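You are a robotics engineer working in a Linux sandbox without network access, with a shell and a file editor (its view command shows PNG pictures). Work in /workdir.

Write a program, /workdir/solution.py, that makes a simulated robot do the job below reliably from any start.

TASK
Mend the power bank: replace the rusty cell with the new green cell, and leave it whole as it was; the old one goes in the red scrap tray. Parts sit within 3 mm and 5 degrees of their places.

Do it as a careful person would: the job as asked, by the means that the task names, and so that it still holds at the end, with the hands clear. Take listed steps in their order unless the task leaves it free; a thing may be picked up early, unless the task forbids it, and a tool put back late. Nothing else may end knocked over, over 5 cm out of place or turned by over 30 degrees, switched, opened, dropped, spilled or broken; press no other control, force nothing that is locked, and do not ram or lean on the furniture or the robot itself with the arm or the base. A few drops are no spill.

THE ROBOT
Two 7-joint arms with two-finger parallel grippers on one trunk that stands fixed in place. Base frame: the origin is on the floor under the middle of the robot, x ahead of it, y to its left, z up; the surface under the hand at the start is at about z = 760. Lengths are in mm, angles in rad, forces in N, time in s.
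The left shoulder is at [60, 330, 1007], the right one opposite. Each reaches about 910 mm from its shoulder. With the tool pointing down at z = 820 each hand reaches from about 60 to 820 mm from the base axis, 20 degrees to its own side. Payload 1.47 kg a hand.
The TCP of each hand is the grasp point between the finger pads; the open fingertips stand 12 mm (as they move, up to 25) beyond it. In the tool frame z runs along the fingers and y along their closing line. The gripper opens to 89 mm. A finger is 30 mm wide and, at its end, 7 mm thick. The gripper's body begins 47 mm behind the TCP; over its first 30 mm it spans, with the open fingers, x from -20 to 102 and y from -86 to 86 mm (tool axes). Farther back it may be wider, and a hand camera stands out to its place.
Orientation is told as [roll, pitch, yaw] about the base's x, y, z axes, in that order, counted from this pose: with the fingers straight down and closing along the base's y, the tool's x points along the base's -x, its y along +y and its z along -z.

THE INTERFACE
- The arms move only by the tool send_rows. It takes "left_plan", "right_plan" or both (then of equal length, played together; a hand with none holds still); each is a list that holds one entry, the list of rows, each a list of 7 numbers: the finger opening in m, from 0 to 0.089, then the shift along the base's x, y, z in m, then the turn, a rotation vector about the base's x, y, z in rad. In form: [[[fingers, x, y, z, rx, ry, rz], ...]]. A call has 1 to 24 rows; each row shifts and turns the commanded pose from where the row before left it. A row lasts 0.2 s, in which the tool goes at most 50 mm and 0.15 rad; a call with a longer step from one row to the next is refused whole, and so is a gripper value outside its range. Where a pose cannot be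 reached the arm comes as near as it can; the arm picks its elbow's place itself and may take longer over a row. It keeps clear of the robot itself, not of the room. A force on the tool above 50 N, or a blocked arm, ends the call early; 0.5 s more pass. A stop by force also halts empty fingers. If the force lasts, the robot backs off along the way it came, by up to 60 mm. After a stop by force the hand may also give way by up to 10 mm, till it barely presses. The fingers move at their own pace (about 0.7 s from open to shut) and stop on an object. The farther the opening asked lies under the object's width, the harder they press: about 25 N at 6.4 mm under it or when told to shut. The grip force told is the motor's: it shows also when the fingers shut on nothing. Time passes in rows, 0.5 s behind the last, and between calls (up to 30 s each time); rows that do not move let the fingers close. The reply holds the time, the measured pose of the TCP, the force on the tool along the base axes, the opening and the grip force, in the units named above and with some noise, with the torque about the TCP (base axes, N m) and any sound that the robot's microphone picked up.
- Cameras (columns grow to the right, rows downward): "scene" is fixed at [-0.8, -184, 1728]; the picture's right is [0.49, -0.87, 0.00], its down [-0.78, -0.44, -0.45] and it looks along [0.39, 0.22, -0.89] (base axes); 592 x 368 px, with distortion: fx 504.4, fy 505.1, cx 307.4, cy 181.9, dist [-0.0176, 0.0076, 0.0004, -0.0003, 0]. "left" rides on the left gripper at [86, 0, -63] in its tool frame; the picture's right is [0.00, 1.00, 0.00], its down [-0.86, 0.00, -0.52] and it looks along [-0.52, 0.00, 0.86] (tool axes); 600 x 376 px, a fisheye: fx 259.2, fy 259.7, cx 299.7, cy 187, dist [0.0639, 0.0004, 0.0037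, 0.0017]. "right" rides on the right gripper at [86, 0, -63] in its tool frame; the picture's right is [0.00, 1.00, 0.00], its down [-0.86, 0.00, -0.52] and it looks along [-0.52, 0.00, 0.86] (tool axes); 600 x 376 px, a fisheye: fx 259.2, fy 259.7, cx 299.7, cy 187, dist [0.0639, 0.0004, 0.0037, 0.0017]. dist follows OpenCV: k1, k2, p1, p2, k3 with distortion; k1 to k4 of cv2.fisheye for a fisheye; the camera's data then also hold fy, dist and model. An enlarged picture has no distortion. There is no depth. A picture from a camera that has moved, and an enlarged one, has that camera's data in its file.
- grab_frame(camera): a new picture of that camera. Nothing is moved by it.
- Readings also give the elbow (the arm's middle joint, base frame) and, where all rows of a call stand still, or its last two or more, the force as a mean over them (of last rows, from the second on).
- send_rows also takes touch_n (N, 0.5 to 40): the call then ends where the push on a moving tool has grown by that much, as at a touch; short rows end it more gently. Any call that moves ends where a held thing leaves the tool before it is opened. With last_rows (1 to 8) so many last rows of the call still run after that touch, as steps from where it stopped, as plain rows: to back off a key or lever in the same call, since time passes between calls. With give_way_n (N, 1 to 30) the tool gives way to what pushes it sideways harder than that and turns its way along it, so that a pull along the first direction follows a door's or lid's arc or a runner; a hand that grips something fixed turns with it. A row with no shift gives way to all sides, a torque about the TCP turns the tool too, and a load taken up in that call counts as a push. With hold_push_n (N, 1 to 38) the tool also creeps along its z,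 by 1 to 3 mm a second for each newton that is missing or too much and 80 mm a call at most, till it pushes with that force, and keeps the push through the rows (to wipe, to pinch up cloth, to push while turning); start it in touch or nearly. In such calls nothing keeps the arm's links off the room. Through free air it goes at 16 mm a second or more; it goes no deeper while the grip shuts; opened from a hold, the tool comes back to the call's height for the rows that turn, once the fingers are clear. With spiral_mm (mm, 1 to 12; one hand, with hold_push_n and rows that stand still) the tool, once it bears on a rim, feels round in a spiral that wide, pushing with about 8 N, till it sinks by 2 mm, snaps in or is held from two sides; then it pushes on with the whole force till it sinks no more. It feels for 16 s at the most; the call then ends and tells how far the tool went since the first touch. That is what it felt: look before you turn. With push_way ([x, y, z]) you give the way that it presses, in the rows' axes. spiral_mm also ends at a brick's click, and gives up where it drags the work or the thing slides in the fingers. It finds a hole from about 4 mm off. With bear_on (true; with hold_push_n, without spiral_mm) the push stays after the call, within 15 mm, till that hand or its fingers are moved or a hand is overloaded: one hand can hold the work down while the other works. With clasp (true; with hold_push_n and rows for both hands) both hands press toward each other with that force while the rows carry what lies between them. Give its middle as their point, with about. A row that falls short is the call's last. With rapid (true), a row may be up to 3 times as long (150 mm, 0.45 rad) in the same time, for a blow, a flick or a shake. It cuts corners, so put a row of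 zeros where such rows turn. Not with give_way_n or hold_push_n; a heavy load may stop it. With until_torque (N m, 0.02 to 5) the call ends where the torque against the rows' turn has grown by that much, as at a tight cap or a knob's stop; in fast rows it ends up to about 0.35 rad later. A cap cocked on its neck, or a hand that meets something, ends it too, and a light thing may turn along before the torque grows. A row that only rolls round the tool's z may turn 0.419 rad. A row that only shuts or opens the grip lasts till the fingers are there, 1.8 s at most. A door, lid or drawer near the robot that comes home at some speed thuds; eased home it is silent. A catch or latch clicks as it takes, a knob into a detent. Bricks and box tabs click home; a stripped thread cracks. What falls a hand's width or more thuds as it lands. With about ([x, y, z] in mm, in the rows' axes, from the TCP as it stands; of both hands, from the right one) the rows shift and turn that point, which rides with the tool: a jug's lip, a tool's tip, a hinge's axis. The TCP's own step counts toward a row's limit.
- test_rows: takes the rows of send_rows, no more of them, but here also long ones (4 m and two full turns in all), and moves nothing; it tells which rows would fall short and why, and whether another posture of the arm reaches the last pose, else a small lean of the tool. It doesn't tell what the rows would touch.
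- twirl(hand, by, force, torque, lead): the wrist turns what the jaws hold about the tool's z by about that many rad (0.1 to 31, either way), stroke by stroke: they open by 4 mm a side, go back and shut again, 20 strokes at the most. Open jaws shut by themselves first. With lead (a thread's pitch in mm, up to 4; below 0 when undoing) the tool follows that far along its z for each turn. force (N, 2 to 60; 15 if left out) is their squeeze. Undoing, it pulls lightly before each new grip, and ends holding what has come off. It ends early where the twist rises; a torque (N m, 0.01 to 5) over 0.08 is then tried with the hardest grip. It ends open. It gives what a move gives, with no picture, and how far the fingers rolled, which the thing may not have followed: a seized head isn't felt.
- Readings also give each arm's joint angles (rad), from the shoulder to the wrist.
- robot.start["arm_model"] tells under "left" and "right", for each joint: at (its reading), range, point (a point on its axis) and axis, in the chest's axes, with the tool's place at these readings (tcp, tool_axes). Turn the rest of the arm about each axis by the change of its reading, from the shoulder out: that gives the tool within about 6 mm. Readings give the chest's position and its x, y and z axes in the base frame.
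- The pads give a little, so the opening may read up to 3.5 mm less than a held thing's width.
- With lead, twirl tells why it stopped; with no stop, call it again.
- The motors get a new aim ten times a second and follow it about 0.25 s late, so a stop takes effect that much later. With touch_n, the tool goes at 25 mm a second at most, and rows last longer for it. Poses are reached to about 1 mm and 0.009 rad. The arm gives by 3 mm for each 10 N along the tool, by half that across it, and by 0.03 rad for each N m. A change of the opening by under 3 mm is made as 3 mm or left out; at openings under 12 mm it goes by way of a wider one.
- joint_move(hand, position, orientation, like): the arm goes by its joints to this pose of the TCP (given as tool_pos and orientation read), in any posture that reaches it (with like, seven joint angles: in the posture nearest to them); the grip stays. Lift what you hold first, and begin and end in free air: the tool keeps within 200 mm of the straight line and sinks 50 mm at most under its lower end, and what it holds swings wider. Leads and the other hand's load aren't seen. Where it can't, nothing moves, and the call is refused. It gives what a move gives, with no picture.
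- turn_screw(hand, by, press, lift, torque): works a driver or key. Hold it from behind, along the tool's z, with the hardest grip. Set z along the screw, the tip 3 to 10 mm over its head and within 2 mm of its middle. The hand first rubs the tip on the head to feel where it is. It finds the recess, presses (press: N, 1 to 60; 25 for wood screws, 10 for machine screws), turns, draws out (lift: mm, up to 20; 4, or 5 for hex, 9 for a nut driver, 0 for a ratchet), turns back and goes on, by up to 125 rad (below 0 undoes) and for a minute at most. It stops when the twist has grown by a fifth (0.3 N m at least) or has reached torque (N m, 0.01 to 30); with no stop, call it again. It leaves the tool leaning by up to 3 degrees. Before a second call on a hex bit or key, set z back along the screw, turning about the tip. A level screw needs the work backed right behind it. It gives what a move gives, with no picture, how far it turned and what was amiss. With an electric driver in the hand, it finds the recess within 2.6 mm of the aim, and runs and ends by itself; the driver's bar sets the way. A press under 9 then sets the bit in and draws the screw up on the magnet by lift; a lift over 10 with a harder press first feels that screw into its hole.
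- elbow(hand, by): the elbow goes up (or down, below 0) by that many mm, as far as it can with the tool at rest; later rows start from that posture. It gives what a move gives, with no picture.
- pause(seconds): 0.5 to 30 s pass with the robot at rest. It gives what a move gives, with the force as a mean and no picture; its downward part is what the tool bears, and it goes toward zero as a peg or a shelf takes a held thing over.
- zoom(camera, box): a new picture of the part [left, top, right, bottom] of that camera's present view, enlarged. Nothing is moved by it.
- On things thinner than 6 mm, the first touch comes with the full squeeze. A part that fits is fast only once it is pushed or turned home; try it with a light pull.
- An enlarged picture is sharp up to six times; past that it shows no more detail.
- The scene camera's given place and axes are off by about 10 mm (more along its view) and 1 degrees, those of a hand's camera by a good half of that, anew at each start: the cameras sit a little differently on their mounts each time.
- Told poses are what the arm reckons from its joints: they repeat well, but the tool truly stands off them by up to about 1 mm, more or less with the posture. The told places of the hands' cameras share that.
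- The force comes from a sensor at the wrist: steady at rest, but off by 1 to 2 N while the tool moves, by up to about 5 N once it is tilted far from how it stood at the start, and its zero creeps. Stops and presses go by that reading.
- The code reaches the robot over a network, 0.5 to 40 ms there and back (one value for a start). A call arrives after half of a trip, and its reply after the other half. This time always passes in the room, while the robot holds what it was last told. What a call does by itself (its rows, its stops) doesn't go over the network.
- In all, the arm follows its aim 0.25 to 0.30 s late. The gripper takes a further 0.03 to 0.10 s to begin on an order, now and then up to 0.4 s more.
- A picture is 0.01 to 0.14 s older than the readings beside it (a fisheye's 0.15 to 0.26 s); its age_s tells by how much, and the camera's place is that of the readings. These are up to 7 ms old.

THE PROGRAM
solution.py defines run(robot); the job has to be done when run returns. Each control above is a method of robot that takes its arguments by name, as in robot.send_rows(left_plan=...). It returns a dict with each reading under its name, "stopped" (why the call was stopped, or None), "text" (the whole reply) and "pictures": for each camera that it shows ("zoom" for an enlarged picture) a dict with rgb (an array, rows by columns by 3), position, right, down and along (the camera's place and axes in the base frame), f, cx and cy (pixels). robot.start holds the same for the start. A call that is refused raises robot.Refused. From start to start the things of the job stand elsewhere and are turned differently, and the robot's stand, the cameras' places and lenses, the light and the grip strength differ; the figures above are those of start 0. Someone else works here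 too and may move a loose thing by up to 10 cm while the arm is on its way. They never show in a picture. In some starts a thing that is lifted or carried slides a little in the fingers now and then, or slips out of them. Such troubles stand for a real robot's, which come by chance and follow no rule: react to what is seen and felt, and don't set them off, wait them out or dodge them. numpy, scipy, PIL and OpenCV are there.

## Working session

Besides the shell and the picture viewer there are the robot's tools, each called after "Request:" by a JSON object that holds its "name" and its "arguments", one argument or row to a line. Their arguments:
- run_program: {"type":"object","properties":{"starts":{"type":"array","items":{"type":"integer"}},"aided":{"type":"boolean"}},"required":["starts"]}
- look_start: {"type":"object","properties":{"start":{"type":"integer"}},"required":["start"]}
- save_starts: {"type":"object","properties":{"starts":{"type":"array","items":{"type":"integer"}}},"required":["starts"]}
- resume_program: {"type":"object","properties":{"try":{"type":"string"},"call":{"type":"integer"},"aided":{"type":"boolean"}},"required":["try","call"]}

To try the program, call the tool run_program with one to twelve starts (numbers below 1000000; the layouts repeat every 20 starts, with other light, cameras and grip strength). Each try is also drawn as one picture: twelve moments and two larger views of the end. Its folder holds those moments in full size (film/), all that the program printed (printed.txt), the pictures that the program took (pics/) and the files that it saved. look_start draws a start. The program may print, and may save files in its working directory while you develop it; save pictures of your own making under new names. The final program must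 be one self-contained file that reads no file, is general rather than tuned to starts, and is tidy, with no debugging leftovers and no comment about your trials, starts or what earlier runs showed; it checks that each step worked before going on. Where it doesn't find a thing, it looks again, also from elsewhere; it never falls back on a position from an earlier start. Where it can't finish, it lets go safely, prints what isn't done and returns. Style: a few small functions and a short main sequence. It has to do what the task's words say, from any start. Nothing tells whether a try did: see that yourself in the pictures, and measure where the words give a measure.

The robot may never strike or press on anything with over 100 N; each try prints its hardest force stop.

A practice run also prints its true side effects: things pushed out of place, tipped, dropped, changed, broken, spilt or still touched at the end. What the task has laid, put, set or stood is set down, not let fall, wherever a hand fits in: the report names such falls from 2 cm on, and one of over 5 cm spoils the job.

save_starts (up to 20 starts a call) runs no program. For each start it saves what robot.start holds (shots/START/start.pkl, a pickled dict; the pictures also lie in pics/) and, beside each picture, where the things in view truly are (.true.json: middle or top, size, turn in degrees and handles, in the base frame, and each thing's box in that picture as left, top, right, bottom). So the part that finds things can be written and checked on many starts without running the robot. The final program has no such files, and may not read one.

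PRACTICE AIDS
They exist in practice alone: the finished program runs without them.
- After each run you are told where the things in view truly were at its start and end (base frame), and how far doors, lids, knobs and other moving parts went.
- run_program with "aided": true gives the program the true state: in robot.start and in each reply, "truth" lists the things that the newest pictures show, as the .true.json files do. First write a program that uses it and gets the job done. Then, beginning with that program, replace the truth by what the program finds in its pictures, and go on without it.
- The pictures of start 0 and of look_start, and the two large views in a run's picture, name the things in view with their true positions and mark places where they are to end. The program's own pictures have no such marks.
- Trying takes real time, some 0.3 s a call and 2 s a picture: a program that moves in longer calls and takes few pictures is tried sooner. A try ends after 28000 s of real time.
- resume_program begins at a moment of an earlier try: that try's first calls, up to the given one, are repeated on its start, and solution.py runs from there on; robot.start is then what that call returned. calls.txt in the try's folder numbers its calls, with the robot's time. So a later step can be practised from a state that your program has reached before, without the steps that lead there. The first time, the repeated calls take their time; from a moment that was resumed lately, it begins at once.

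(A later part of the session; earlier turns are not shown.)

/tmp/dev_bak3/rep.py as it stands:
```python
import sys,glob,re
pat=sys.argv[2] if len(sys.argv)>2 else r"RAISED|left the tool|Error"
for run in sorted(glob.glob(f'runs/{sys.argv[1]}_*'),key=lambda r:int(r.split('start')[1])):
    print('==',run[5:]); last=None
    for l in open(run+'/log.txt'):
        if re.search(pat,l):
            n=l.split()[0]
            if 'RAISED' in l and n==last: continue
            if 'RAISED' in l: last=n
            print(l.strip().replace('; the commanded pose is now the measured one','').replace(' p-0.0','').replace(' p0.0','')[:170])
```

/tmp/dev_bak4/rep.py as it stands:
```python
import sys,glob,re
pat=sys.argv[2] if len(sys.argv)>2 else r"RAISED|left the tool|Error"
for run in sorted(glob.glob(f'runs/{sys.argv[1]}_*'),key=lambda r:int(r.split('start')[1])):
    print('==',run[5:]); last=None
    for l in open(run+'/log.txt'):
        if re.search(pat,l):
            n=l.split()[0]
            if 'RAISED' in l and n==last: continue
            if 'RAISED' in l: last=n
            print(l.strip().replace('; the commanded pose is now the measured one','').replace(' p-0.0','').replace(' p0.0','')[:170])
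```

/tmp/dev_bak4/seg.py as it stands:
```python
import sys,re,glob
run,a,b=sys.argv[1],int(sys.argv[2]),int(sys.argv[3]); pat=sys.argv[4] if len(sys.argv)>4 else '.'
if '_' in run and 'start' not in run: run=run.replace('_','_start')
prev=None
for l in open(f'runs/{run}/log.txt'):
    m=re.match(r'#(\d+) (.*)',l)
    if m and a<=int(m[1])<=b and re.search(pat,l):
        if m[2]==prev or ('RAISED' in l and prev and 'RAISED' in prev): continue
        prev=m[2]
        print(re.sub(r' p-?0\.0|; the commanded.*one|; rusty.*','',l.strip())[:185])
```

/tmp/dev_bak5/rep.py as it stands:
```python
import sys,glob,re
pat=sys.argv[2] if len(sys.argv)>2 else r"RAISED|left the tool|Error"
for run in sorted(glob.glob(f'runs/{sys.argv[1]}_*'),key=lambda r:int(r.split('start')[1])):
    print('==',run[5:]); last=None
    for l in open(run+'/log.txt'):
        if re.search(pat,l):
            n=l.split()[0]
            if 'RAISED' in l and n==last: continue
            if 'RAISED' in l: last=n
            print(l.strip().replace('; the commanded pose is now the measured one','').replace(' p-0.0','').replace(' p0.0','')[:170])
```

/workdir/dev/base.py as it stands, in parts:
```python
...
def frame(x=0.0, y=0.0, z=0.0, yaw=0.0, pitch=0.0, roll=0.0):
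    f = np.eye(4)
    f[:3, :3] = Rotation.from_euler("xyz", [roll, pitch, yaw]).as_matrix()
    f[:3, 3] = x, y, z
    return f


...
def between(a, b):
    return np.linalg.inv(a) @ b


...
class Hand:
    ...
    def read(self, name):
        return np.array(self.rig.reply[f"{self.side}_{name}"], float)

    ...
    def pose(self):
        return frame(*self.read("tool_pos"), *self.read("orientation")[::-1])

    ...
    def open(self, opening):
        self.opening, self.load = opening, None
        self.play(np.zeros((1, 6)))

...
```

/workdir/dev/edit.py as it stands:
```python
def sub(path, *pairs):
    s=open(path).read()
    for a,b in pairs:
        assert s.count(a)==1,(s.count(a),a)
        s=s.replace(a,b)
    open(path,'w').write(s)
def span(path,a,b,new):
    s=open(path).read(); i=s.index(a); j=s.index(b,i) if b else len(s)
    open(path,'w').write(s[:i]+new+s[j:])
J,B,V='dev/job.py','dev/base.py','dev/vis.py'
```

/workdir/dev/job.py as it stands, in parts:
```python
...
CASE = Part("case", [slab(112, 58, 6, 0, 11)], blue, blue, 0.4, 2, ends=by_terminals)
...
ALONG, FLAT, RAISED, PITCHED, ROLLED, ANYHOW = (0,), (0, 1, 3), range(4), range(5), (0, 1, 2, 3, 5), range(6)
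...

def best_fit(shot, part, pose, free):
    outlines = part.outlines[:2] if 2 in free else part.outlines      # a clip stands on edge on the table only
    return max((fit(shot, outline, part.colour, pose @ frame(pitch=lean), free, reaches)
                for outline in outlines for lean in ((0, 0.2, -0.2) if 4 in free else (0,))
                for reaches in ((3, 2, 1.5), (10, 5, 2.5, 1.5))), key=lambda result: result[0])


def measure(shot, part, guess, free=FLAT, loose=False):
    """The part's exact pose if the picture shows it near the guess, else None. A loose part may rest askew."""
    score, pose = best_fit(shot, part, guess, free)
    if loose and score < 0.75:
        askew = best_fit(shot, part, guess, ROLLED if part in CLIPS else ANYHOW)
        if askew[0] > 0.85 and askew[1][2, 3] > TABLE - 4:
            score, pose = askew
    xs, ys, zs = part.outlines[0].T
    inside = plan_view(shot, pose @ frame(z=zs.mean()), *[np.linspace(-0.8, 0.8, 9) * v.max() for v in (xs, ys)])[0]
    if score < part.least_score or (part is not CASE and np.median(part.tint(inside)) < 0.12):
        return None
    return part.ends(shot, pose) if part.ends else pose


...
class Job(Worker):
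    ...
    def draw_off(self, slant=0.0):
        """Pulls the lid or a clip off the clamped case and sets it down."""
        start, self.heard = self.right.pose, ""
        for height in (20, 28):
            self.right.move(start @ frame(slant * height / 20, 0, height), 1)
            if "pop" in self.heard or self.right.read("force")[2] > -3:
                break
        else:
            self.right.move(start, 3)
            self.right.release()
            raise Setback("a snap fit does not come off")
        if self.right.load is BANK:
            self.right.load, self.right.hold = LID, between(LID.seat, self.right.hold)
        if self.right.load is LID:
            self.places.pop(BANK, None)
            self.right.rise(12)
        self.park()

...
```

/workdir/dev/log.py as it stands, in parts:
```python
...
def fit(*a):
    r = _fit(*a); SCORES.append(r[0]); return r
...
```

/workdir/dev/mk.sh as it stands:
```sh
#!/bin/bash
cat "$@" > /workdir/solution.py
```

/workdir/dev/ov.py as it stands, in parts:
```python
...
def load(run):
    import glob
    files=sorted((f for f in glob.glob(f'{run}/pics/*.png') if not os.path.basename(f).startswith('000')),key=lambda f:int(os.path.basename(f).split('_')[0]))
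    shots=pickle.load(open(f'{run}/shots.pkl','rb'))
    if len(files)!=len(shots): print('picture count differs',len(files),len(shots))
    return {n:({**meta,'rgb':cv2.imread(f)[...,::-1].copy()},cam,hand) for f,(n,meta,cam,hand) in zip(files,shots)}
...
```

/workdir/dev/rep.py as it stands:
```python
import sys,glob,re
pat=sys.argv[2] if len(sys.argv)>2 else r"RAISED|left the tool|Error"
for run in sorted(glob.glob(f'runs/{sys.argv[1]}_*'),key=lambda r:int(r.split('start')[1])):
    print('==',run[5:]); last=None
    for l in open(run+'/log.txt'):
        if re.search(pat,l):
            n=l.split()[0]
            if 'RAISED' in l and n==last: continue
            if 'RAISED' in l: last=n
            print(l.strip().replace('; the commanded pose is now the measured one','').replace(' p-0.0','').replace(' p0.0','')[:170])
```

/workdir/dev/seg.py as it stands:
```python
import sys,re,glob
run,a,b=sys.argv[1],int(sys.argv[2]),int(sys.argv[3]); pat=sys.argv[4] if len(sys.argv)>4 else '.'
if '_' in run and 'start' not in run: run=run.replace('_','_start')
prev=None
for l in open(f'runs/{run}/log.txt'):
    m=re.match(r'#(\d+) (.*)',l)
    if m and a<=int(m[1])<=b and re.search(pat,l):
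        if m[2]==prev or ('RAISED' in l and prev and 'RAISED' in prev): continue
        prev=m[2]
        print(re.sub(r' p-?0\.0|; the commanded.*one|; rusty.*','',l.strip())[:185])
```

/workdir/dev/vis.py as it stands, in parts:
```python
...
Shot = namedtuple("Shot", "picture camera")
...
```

Request:
{"name": "run_program", "arguments": {
  "starts": [45,47,48],
  "aided": true
}}

```text
start 45: the program ran to its end; ended at 529 s after 421 calls; force stops 0; side effects: none; picture: runs/038_start45/film.png
truly, at the start (base frame, mm): power bank case middle [553.0, -263.0, 773.0], turned -42.0 degrees; green cell middle [418.0, -257.0, 769.0], turned -131.0 degrees; power bank lid middle [553.0, -263.0, 780.0], turned -42.0 degrees; red scrap tray top [356.0, 139.0, 764.0], turned -86.0 degrees; leaflet middle [552.0, 138.0, 893.0], turned -91.0 degrees; cell rest middle [375.0, -56.0, 766.0], turned -55.0 degrees; red scrap tray middle [356.0, 139.0, 772.0], turned -86.0 degrees; suction cup middle [700.0, -210.0, 781.0], turned 90.0 degrees; warming plate middle [735.0, 50.0, 794.0], turned 90.0 degrees
truly, at the end (base frame, mm): power bank case middle [553.0, -262.0, 773.0], turned -42.0 degrees; green cell middle [532.0, -263.0, 772.0], turned -42.0 degrees; power bank lid middle [553.0, -262.0, 780.0], turned -42.0 degrees; rusty cell middle [358.0, 127.0, 773.0], turned -86.0 degrees; red scrap tray top [357.0, 139.0, 764.0], turned -86.0 degrees; suction cup middle [700.0, -210.0, 781.0], turned 90.0 degrees; cell rest middle [375.0, -56.0, 766.0], turned -55.0 degrees; warming plate middle [735.0, 50.0, 794.0], turned 90.0 degrees; leaflet middle [552.0, 138.0, 893.0], turned -91.0 degrees; magnifying glass middle [895.0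, -40.0, 769.0], turned 98.0 degrees
truly, parts that move: screwdriver swivel cap turns from 0 (shut) to 360 (open) degrees: -0 at the start, -0 to -0 on the way, -0 at the end
fit_new_cell: the new cell slipped out of the fingers
fit_clips: the end clip is not between the fingers
fit_clips: the end clip was hemmed in
The power bank is mended.

start 47: the program ran to its end; ended at 561 s after 398 calls; force stops 0; side effects: none; picture: runs/038_start47/film.png
truly, at the start (base frame, mm): power bank case middle [423.0, -142.0, 773.0], turned -143.0 degrees; green cell middle [566.0, -229.0, 769.0], turned -112.0 degrees; power bank lid middle [423.0, -142.0, 780.0], turned -143.0 degrees; red scrap tray top [412.0, 166.0, 764.0], turned -101.0 degrees; leaflet middle [584.0, 151.0, 893.0], turned -90.0 degrees; red scrap tray middle [412.0, 166.0, 772.0], turned -101.0 degrees; cell rest middle [420.0, -9.0, 766.0], turned -102.0 degrees; suction cup middle [750.0, -210.0, 781.0], turned 90.0 degrees
truly, at the end (base frame, mm): power bank case middle [423.0, -143.0, 773.0], turned -143.0 degrees; green cell middle [427.0, -121.0, 772.0], turned -143.0 degrees; power bank lid middle [423.0, -143.0, 780.0], turned -143.0 degrees; rusty cell middle [410.0, 153.0, 773.0], turned -101.0 degrees; red scrap tray top [413.0, 166.0, 764.0], turned -101.0 degrees; cell rest middle [420.0, -9.0, 766.0], turned -102.0 degrees; leaflet middle [584.0, 151.0, 893.0], turned -90.0 degrees; red scrap tray middle [413.0, 166.0, 772.0], turned -101.0 degrees; suction cup middle [750.0, -210.0, 781.0], turned 90.0 degrees
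truly, parts that move: screwdriver swivel cap turns from 0 (shut) to 360 (open) degrees: -0 at the start, -0 to -0 on the way, -0 at the end
fit_new_cell: the new cell slipped out of the fingers
The power bank is mended.

start 48: the program ran to its end; ended at 433 s after 321 calls; force stops 0; side effects: none; picture: runs/038_start48/film.png
truly, at the start (base frame, mm): power bank case middle [533.0, -227.0, 773.0], turned -81.0 degrees; green cell middle [457.0, -116.0, 769.0], turned -29.0 degrees; power bank lid middle [533.0, -227.0, 780.0], turned -81.0 degrees; red scrap tray top [454.0, 129.0, 764.0], turned -90.0 degrees; leaflet middle [645.0, 109.0, 893.0], turned -89.0 degrees; cell rest middle [439.0, -23.0, 766.0], turned -81.0 degrees; red scrap tray middle [454.0, 129.0, 772.0], turned -90.0 degrees
truly, at the end (base frame, mm): power bank case middle [533.0, -227.0, 773.0], turned -81.0 degrees; green cell middle [516.0, -215.0, 772.0], turned -81.0 degrees; power bank lid middle [533.0, -227.0, 780.0], turned -81.0 degrees; rusty cell middle [454.0, 117.0, 773.0], turned -91.0 degrees; red scrap tray top [455.0, 130.0, 764.0], turned -90.0 degrees; cell rest middle [439.0, -23.0, 766.0], turned -81.0 degrees; suction cup middle [800.0, -210.0, 781.0], turned 90.0 degrees; leaflet middle [645.0, 109.0, 893.0], turned -89.0 degrees; red scrap tray middle [455.0, 130.0, 772.0], turned -90.0 degrees; warming plate middle [835.0, 50.0, 794.0], turned 90.0 degrees
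truly, parts that move: screwdriver swivel cap turns from 0 (shut) to 360 (open) degrees: -0 at the start, -0 to -0 on the way, -0 at the end
The power bank is mended.
```

```bash
cd /workdir && python dev/rep.py 038 'RAISED|left the tool|pull|pop' | cut -c1-200; python dev/seg.py 038_45 270 380 '^(?!.*(travel|contents))' | sed 's/green \[[^;]*;//g' | cut -c1-170
```

```text
== 038_start45
#65 reply 102.8 ['heard: pop'] [387.0, -401.7, 853.7]
#65 pull r(387.0 -401.7 853.7 y90.1 p-26.0) F[-0.2  0.2 -0.2] op57.9/25.5 l(385.0 -360.2 803.5 y89.8 p64.0) F[-0.2  0.5 -1.2] op57.9/26.0 [ 0.1 -0.1 -0. ]
#83 reply 134.5 ['heard: pop'] [386.7, -366.1, 879.8]
#83 pull r(386.7 -366.1 879.8 y90.3 p-25.9) F[-0.3  0.1 -0.4] op48.8/25.7 l(385.1 -360.2 803.6 y90.0 p64.0) F[-0.2  0.6 -1.2] op57.9/25.6 [ 0.  -0.1 -0. ]
#102 reply 166.2 ['heard: pop'] [387.1, -417.0, 855.1]
#102 pull r(387.1 -417.0 855.1 y89.9 p-26.1) F[-0.2 -0.3 -0.3] op48.8/26.0 l(385.1 -360.2 803.6 y89.9 p64.0) F[-0.2  0.6 -1.1] op57.9/26.0 [ 0.  -0.1 -0. ]
#180 reply 272.2 ['stopped in row 5 (right hand): the held thing left the tool'] [447.5, -327.5, 828.8]
#180 travel [(461.8 -363.3 828.2 y90.5)] RAISED the new cell slipped out of the fingers
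#290 grip [end clip (482.6 -499.5 760.0 y-90.3)] RAISED the end clip is not between the fingers
#317 take [end clip (390.9 -342.5 781.5 y-90.1)] RAISED the end clip was hemmed in
== 038_start47
#62 pull r(419.0 -369.6 847.7 y90.1 p-25.5) F[ -1.1   4.4 -15.7] op58.0/27.6 l(420.3 -336.8 817.1 y90.0 p65.7) F[ 3.2 -4.8 16.1] op58.0/27.9 [ 0.2  0.2 -0.2]
#63 reply 98.3 ['heard: pop'] [423.1, -380.8, 865.9]
#63 pull r(423.1 -380.8 865.9 y90.0 p-25.6) F[ 0.1  0.  -0.4] op58.0/27.6 l(421.1 -332.1 804.2 y90.1 p64.6) F[ 1.7 -0.3  0.8] op58.0/28.0 [ 0.4  0.1 -0.2]
#129 reply 223.8 ['heard: pop'] [419.7, -337.5, 877.3]
#129 pull r(419.7 -337.5 877.3 y89.4 p-25.4) F[ 0.6 -0.1 -0.1] op48.8/27.1 l(420.1 -331.7 802.3 y90.1 p64.3) F[ 2.1 -0.1  0.6] op58.0/27.8 [ 0.3  0.1 -0.3]
#148 reply 262.0 ['heard: pop'] [418.8, -387.3, 852.6]
#148 pull r(418.8 -387.3 852.6 y89.5 p-25.6) F[0.5 0.  0. ] op48.8/27.6 l(420.2 -331.7 802.4 y90.1 p64.3) F[1.9 0.1 0.7] op58.0/27.5 [ 0.3  0.1 -0.2]
#219 reply 367.1 ['stopped in row 1 (right hand): the held thing left the tool'] [563.1, -233.4, 830.3]
#219 travel [(495.4 -333.5 828.8 y89.7)] RAISED the new cell slipped out of the fingers
== 038_start48
#61 reply 92.2 ['heard: pop'] [480.0, -368.5, 854.0]
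#61 pull r(480.0 -368.5 854.0 y89.9 p-25.9) F[ 0.4  0.2 -0.6] op58.1/24.8 l(479.6 -327.0 803.8 y90.1 p64.3) F[ 0.7 -0.2 -1.5] op58.1/25.1 [ 0.1  0.1 -0.1]
#81 reply 130.2 ['heard: pop'] [479.3, -332.5, 879.6]
#81 pull r(479.3 -332.5 879.6 y89.8 p-25.8) F[ 0.3  0.3 -0.3] op48.9/24.7 l(479.5 -327.0 803.2 y90.1 p64.3) F[ 0.6  0.4 -1.3] op58.1/24.9 [ 0.1  0.  -0.1]
#100 reply 169.7 ['heard: pop'] [479.5, -384.3, 854.8]
#100 pull r(479.5 -384.3 854.8 y89.7 p-25.7) F[ 0.4  0.4 -0.5] op48.9/24.8 l(479.6 -326.9 803.2 y90.1 p64.3) F[ 0.3  0.3 -1.1] op58.1/24.7 [ 0.1  0.  -0.1]
#271 press [(380.8 -384.2 788.0 y90.0) 32] -> None r(390.3 -384.5 812.0 y90.2 p-0.1) F[-1.6 -0.2  3.2] op0.0/20.5
#273 press_home [middle clip] -> None heard: snap
#273 snap_on [middle clip] -> None
#277 truth case [391 -379 773] -90/0;   clip [483 -500 763] -90/0; clip [391 -385 785] -90/0; lid [388 -538 770] -90/0
#277 measure [case (389.3 -378.5 760.0 y-90.3)] 3 -> (391.1 -378.5 760.0 y-90.2) 0.90 0.84
#281 truth case [391 -379 773] -90/0;   clip [483 -500 763] -90/0; lid [388 -538 770] -90/0
#281 measure [end clip (482.9 -499.3 760.0 y-90.3)] 3 -> (482.6 -499.5 760.0 y-90.3) 1.00 1.00 1.00 1.00 0.46 0.16
#288 feel [(482.6 -499.5 783.5 y89.7) 3] -> 0.2 r(483.0 -499.5 783.7 y89.7 p-0.1) F[-0.3 -0.1 -0.1] op61.6/0.1
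#290 grip [end clip (482.6 -499.5 760.0 y-90.3)] RAISED the end clip is not between the fingers
#291 recover [] -> None
#295 truth case [391 -379 773] -90/0;   clip [457 -453 763] -96/0; clip [391 -385 785] -90/0; lid [388 -538 770] -90/0
#295 measure [case (391.1 -378.5 760.0 y-90.2)] 3 -> (390.8 -378.5 760.0 y-90.1) 0.96 0.96
#299 truth case [391 -379 773] -90/0;   clip [457 -453 763] -96/0; lid [388 -538 770] -90/0
#299 measure [end clip (482.6 -499.5 760.0 y-90.3)] 3 -> None 0.00 0.00 0.00 0.00 0.00 0.00 0.00 0.00 0.00 0.00
#301 truth case [391 -379 773] -90/0;   clip [457 -453 763] -96/0; clip [391 -385 785] -90/0; lid [388 -538 770] -90/0
#301 measure [end clip (457.0 -453.6 760.0 y84.0)] 3 -> (457.0 -453.5 760.0 y84.0) 1.00 1.00 0.57 0.57 0.49 0.46
#301 measure [end clip (185.2 -376.8 760.0 y180.0)] 3 -> None 0.39 0.36 0.00 0.66 0.56 0.43
#301 measure [end clip (390.9 -342.5 781.5 y-90.1)] 4 -> None 0.00 0.00 0.00 0.00
#301 measure [end clip (390.7 -414.5 781.5 y89.9)] 4 -> None 0.00 0.00 0.00 0.00
#303 truth case [391 -379 773] -90/0;   clip [457 -453 763] -96/0; clip [391 -385 785] -90/0; lid [388 -538 770] -90/0
#303 measure [end clip (457.0 -453.5 760.0 y84.0)] 3 -> (456.7 -453.0 760.0 y84.1) 1.00 1.00 0.99 0.99 0.47 0.17
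#303 find [end clip] -> (457.0 -453.5 760.0 y-96.0)
#308 truth case [391 -379 773] -90/0;   clip [457 -453 763] -96/0; clip [391 -385 785] -90/0; lid [388 -538 770] -90/0
#308 measure [end clip (457.0 -453.5 760.0 y-96.0)] 3 -> (456.9 -453.1 760.0 y-96.1) 1.00 1.00 1.00 1.00 0.20 0.33
#316 feel [(456.9 -453.1 785.8 y173.9) 3] -> -0.3 r(456.5 -452.7 785.5 y173.6 p0.3) F[ 0.2 -0.2  0.2] op18.4/0.2
#317 grip [end clip (456.9 -453.1 760.0 y-96.1)] -> None r(456.4 -452.8 785.6 y173.6 p0.5) F[-0.3 -0.2  0. ] op12.0/25.8
#317 seize [end clip (456.9 -453.1 760.0 y-96.1) (456.9 -453.1 785.8 y173.9)] -> True (-0.0 -0.6 25.6 y-90.0) clear 307
#317 take [end clip (390.9 -342.5 781.5 y-90.1)] RAISED the end clip was hemmed in
#322 feel [(482.5 -498.2 773.6 y90.0)] -> 11.9 r(482.5 -498.2 785.5 y89.9) F[-0.7  0.   0.5] op12.0/25.7
#322 lower [(482.5 -498.7 760.0 y180.0)] -> -0.1
#324 recover [] -> None
#328 truth case [391 -379 773] -90/0;   clip [483 -499 763] 180/0; clip [391 -385 785] -90/0; lid [388 -538 770] -90/0
#328 measure [case (390.8 -378.5 760.0 y-90.1)] 3 -> (390.8 -378.5 760.0 y-90.0) 0.91 0.91
#332 truth case [391 -379 773] -90/0;   clip [483 -499 763] 180/0; clip [391 -385 785] -90/0; lid [388 -538 770] -90/0
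#332 measure [end clip (482.6 -498.8 760.0 y179.9)] 3 -> (482.7 -498.8 760.0 y-180.0) 1.00 1.00 1.00 1.00 0.55 0.17
#336 feel [(482.7 -498.8 783.5 y-180.0) 3] -> -0.3 r(482.4 -498.6 783.2 y179.7 p-0.3) F[ 0.   0.2 -0.2] op62.4/0.1
#337 grip [end clip (482.7 -498.8 760.0 y-180.0)] -> None r(482.6 -498.7 783.4 y179.7 p-0.3) F[0. 0. 0.] op48.8/25.5
#337 seize [end clip (482.7 -498.8 760.0 y-180.0) (482.7 -498.8 783.5 y-180.0)] -> True (0.1 -0.0 23.4 y-0.0) clear 354
#337 take [end clip (390.8 -342.5 781.5 y-90.0)] -> None
#341 truth case [391 -379 773] -90/0;   clip [481 -343 803] -90/1; clip [391 -385 785] -90/0; lid [388 -538 770] -90/0
#341 inhand end clip [  0.1  -0.1 -20.6] yaw 0 tilt 1 hold (0.1 -0.0 23.4 y-0.0)
#341 measure [case (390.8 -378.5 760.0 y-90.0)] 4 -> (391.9 -378.3 760.6 y-90.0) 0.59 0.56
#343 truth case [391 -379 773] -90/0;   clip [481 -343 803] -90/1; clip [391 -385 785] -90/0; lid [388 -538 770] -90/0
#343 inhand end clip [  0.1  -0.1 -20.6] yaw 0 tilt 1 hold (0.1 -0.0 23.4 y-0.0)
#343 measure [end clip (481.1 -342.8 800.2 y-90.1 p0.2)] 1 -> (481.1 -342.5 800.2 y-90.1 p0.2) 0.74 0.75 0.78 0.78 0.00 0.41
#343 check_hold [] ->  (0.4 0.0 23.4 y0.0)
#344 bring [end clip (390.8 -342.5 781.5 y-90.0)] -> None
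#345 feel [(390.8 -343.3 813.9 y-90.0)] -> -0.5 r(390.0 -344.1 813.4 y-89.6 p-0.3) F[0.  0.1 0.1] op48.8/25.7
#350 reply 446.1 ['heard: snap'] [391.4, -342.8, 807.1]
#350 press [(390.8 -343.3 797.9 y-90.0) 13] -> None r(391.4 -342.8 807.1 y-90.1 p0.1) F[-0.2 -0.2 -1.3] op48.8/26.0
#352 offer [(390.8 -378.5 760.0 y-90.0)] -> None
#355 press [(381.4 -342.3 788.0 y-90.1) 32] -> None r(390.6 -342.7 812.3 y-90.1) F[-0.9 -0.1  1.8] op0.0/19.7
#357 press_home [end clip] -> None heard: snap
#357 snap_on [end clip] -> None
#361 truth case [392 -379 773] -90/0;   clip [392 -343 785] -90/0; clip [392 -385 785] -90/0; lid [388 -538 770] -90/0
#361 measure [case (390.8 -378.5 760.0 y-90.0)] 3 -> (391.7 -379.4 760.0 y-90.0) 0.86 0.86
#361 measure [middle clip (391.7 -385.4 781.5 y-90.0)] 4 -> (391.7 -385.2 781.8 y-90.1) 1.00 1.00 1.00 1.00
#361 measure [end clip (391.7 -343.4 781.5 y-90.0)] 4 -> (391.7 -343.2 781.8 y-89.9) 0.85 0.85 0.86 0.51
#361 fit_clips [] -> None
#363 truth case [392 -379 773] -90/0;   clip [392 -343 785] -90/0; clip [392 -385 785] -90/0; lid [388 -538 770] -90/0
#363 measure [case (391.7 -379.4 760.0 y-90.0)] 3 -> (391.7 -379.3 760.0 y-90.0) 0.84 0.84
#367 truth case [392 -379 773] -90/0;   clip [392 -343 785] -90/0; clip [392 -385 785] -90/0; lid [388 -538 770] -90/0
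#367 measure [lid (387.4 -538.7 760.0 y-90.0)] 3 -> (387.4 -537.9 760.0 y-89.7) 1.00 0.99
#374 feel [(387.4 -537.9 784.9 y90.3) 3] -> 0.4 r(387.0 -537.7 785.3 y90.3) F[-0.1 -0.1  0. ] op70.1/0.1
#375 grip [lid (387.4 -537.9 760.0 y-89.7)] -> None r(387.4 -538.2 784.8 y90.4) F[-0.3 -0.4 -0.3] op57.9/25.8
#375 seize [lid (387.4 -537.9 760.0 y-89.7) (387.4 -537.9 784.9 y90.3)] -> True (0.3 -0.0 24.8 y180.0) clear 407
#375 take [lid (391.7 -379.3 770.0 y-90.0)] -> None
#379 truth case [392 -379 773] -90/0;   clip [392 -343 785] -90/0; clip [392 -385 785] -90/0; lid [482 -380 811] -90/0
#379 inhand lid [ -0.4   0.5 -14. ] yaw 0 tilt 0 hold (0.3 -0.0 24.8 y180.0)
#379 measure [case (391.7 -379.3 760.0 y-90.0)] 4 -> (391.2 -379.0 758.2 y-89.8) 0.63 0.63
```

```bash
cd /workdir && cat > dev/caseerr.py <<'E'
import re,glob,sys,numpy as np
E=[]
for f in sorted(sum((glob.glob(f'runs/{p}_*/log.txt') for p in sys.argv[1:]),[])):
    T={}
    for l in open(f):
        m=re.match(r'#(\d+) truth case \[(-?\d+) (-?\d+) (\d+)\] (-?\d+)/(\d+)',l)
        if m: T[m[1]]=list(map(int,m.groups()[1:]))
        m=re.match(r'#(\d+) measure \[case \(.*\] 3 -> \(([-\d.]+) ([-\d.]+) [-\d.]+ y([-\d.]+) .*\) (.*)',l)
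        if m and m[1] in T and T[m[1]][2]==773:
            t=T[m[1]]; a=np.radians(float(m[4])); d=np.array([float(m[2])-t[0],float(m[3])-t[1]])
            e=(d@[np.cos(a),np.sin(a)],d@[-np.sin(a),np.cos(a)]); E.append(e)
            if np.hypot(*e)>1.6: print(f[5:-8],m[1],np.round(e,1),m[4],m[5])
E=np.array(E); print(len(E),E.mean(0),E.std(0))
E
python dev/caseerr.py 03[2-8]
```

```text
033_start27 304 [-1.7 -0.2] -90.5 0.85 0.85
033_start27 306 [-1.6 -0.2] -90.5 0.86 0.86
033_start30 199 [-0.2  1.6] -91.2 0.86 0.91
037_start45 337 [-3.7 -0.2] -90.2 0.91 0.86
037_start45 339 [-3.7 -0.2] -90.2 0.88 0.85
223 [-0.18805966  0.06207926] [0.56556301 0.62530624]
```

```bash
cd /workdir && python dev/ov.py runs/038_start45 277 361 && cat > dev/tcase.py <<'E'
import sys; sys.argv=sys.argv
exec(open('dev/ov.py').read().split("if __name__")[0])
run=sys.argv[1]; S=load(run)
for l in open(f'{run}/log.txt'):
    m=re.match(r'#(\d+) measure \[case \(.*\] 3 -> \(([-\d.]+) ([-\d.]+) 760.0 y([-\d.]+) ',l)
    if m and int(m[1]) in S and S[int(m[1])][0].get('model')!='fisheye':
        p,cam,_=S[int(m[1])]; pose=frame(float(m[2]),float(m[3]),760,np.radians(float(m[4])))
        out=[]
        for dx in (-4,-2.3,0,2.3,4):
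            r=[fit(Shot(p,cam),CASE.outlines[0],blue,pose@frame(dx),FLAT,re_) for re_ in ((3,2,1.5),(10,5,2.5,1.5))]
            out.append(' '.join(f"{between(pose,q)[0,3]:.1f}/{s:.2f}" for s,q in r))
        print(m[1],' | '.join(out))
E
python dev/tcase.py runs/038_start45
```

```text
136 -3.8/0.77 0.1/0.91 | -3.8/0.77 0.1/0.91 | 0.1/0.91 0.1/0.91 | 0.1/0.91 0.1/0.91 | 0.1/0.91 0.1/0.91
166 -4.1/0.75 -0.0/0.90 | -4.0/0.75 -0.0/0.90 | -0.0/0.89 -0.0/0.90 | -0.0/0.90 -0.0/0.90 | -0.0/0.89 -0.0/0.90
185 -4.2/0.78 -0.0/0.94 | -0.0/0.94 -0.0/0.94 | -0.0/0.94 -0.0/0.94 | -0.0/0.94 -0.0/0.94 | -0.0/0.94 -0.0/0.94
226 -4.0/0.78 0.0/0.91 | -4.0/0.78 0.0/0.91 | 0.0/0.91 0.0/0.91 | 0.0/0.91 0.0/0.91 | 0.0/0.91 0.0/0.91
229 -4.1/0.78 0.0/0.91 | -4.1/0.78 0.0/0.91 | 0.0/0.91 0.0/0.91 | 0.0/0.91 0.0/0.91 | 0.0/0.91 0.0/0.91
277 -4.0/0.80 -0.0/0.92 | -4.0/0.80 -0.0/0.92 | -0.0/0.92 -0.0/0.92 | -0.0/0.92 -0.0/0.92 | -0.0/0.91 -0.0/0.92
295 -4.0/0.79 0.0/0.96 | 0.0/0.96 0.0/0.96 | 0.0/0.96 0.0/0.96 | 0.0/0.96 0.0/0.97 | 0.0/0.96 0.0/0.96
328 -4.1/0.79 -0.0/0.91 | -4.1/0.79 -0.0/0.91 | -0.0/0.91 -0.0/0.90 | -0.0/0.90 -0.0/0.90 | -0.0/0.90 -0.0/0.91
361 -3.8/0.86 -0.0/0.86 | -3.8/0.88 -0.0/0.85 | -0.0/0.83 0.0/0.84 | 0.0/0.86 -0.0/0.86 | 5.6/0.58 -0.0/0.86
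363 -3.7/0.90 0.0/0.86 | -3.7/0.90 0.1/0.84 | 0.0/0.86 0.1/0.84 | 0.0/0.86 0.0/0.86 | 5.7/0.58 0.1/0.85
```

View /workdir/pics/m.png

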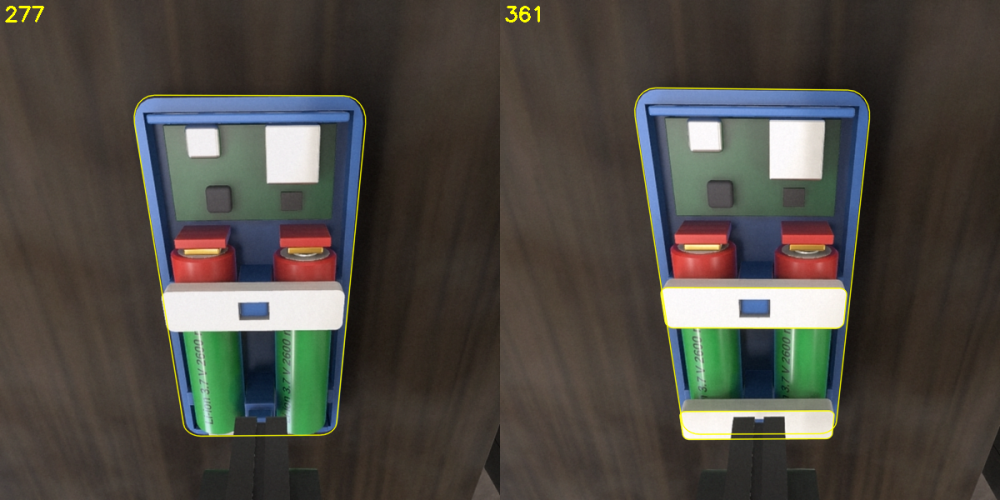

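```bash
cd /workdir && python - <<'E'
exec(open('dev/edit.py').read())
span(J,'def best_fit(','def measure(','''def best_fit(shot, part, pose, free):
    """The better of a close and a wide search. The close one may take the case's inner lip for its edge."""
    outlines = part.outlines[:2] if 2 in free else part.outlines      # a clip stands on edge on the table only
    close, wide = [max((fit(shot, outline, part.colour, pose @ frame(pitch=lean), free, reaches)
                        for outline in outlines for lean in ((0, 0.2, -0.2) if 4 in free else (0,))),
                       key=lambda result: result[0]) for reaches in ((3, 2, 1.5), (10, 5, 2.5, 1.5))]
    return close if close[0] >= wide[0] + 0.1 * (part is CASE) else wide


''')
sub(J,("for height in (20, 28):","for height in (20, 29, 38):"))
E
dev/mk.sh dev/base.py dev/vis.py dev/job.py dev/m1.py dev/log.py; python -c "import solution"; rm -f log.txt
```

```text
(no output)
```

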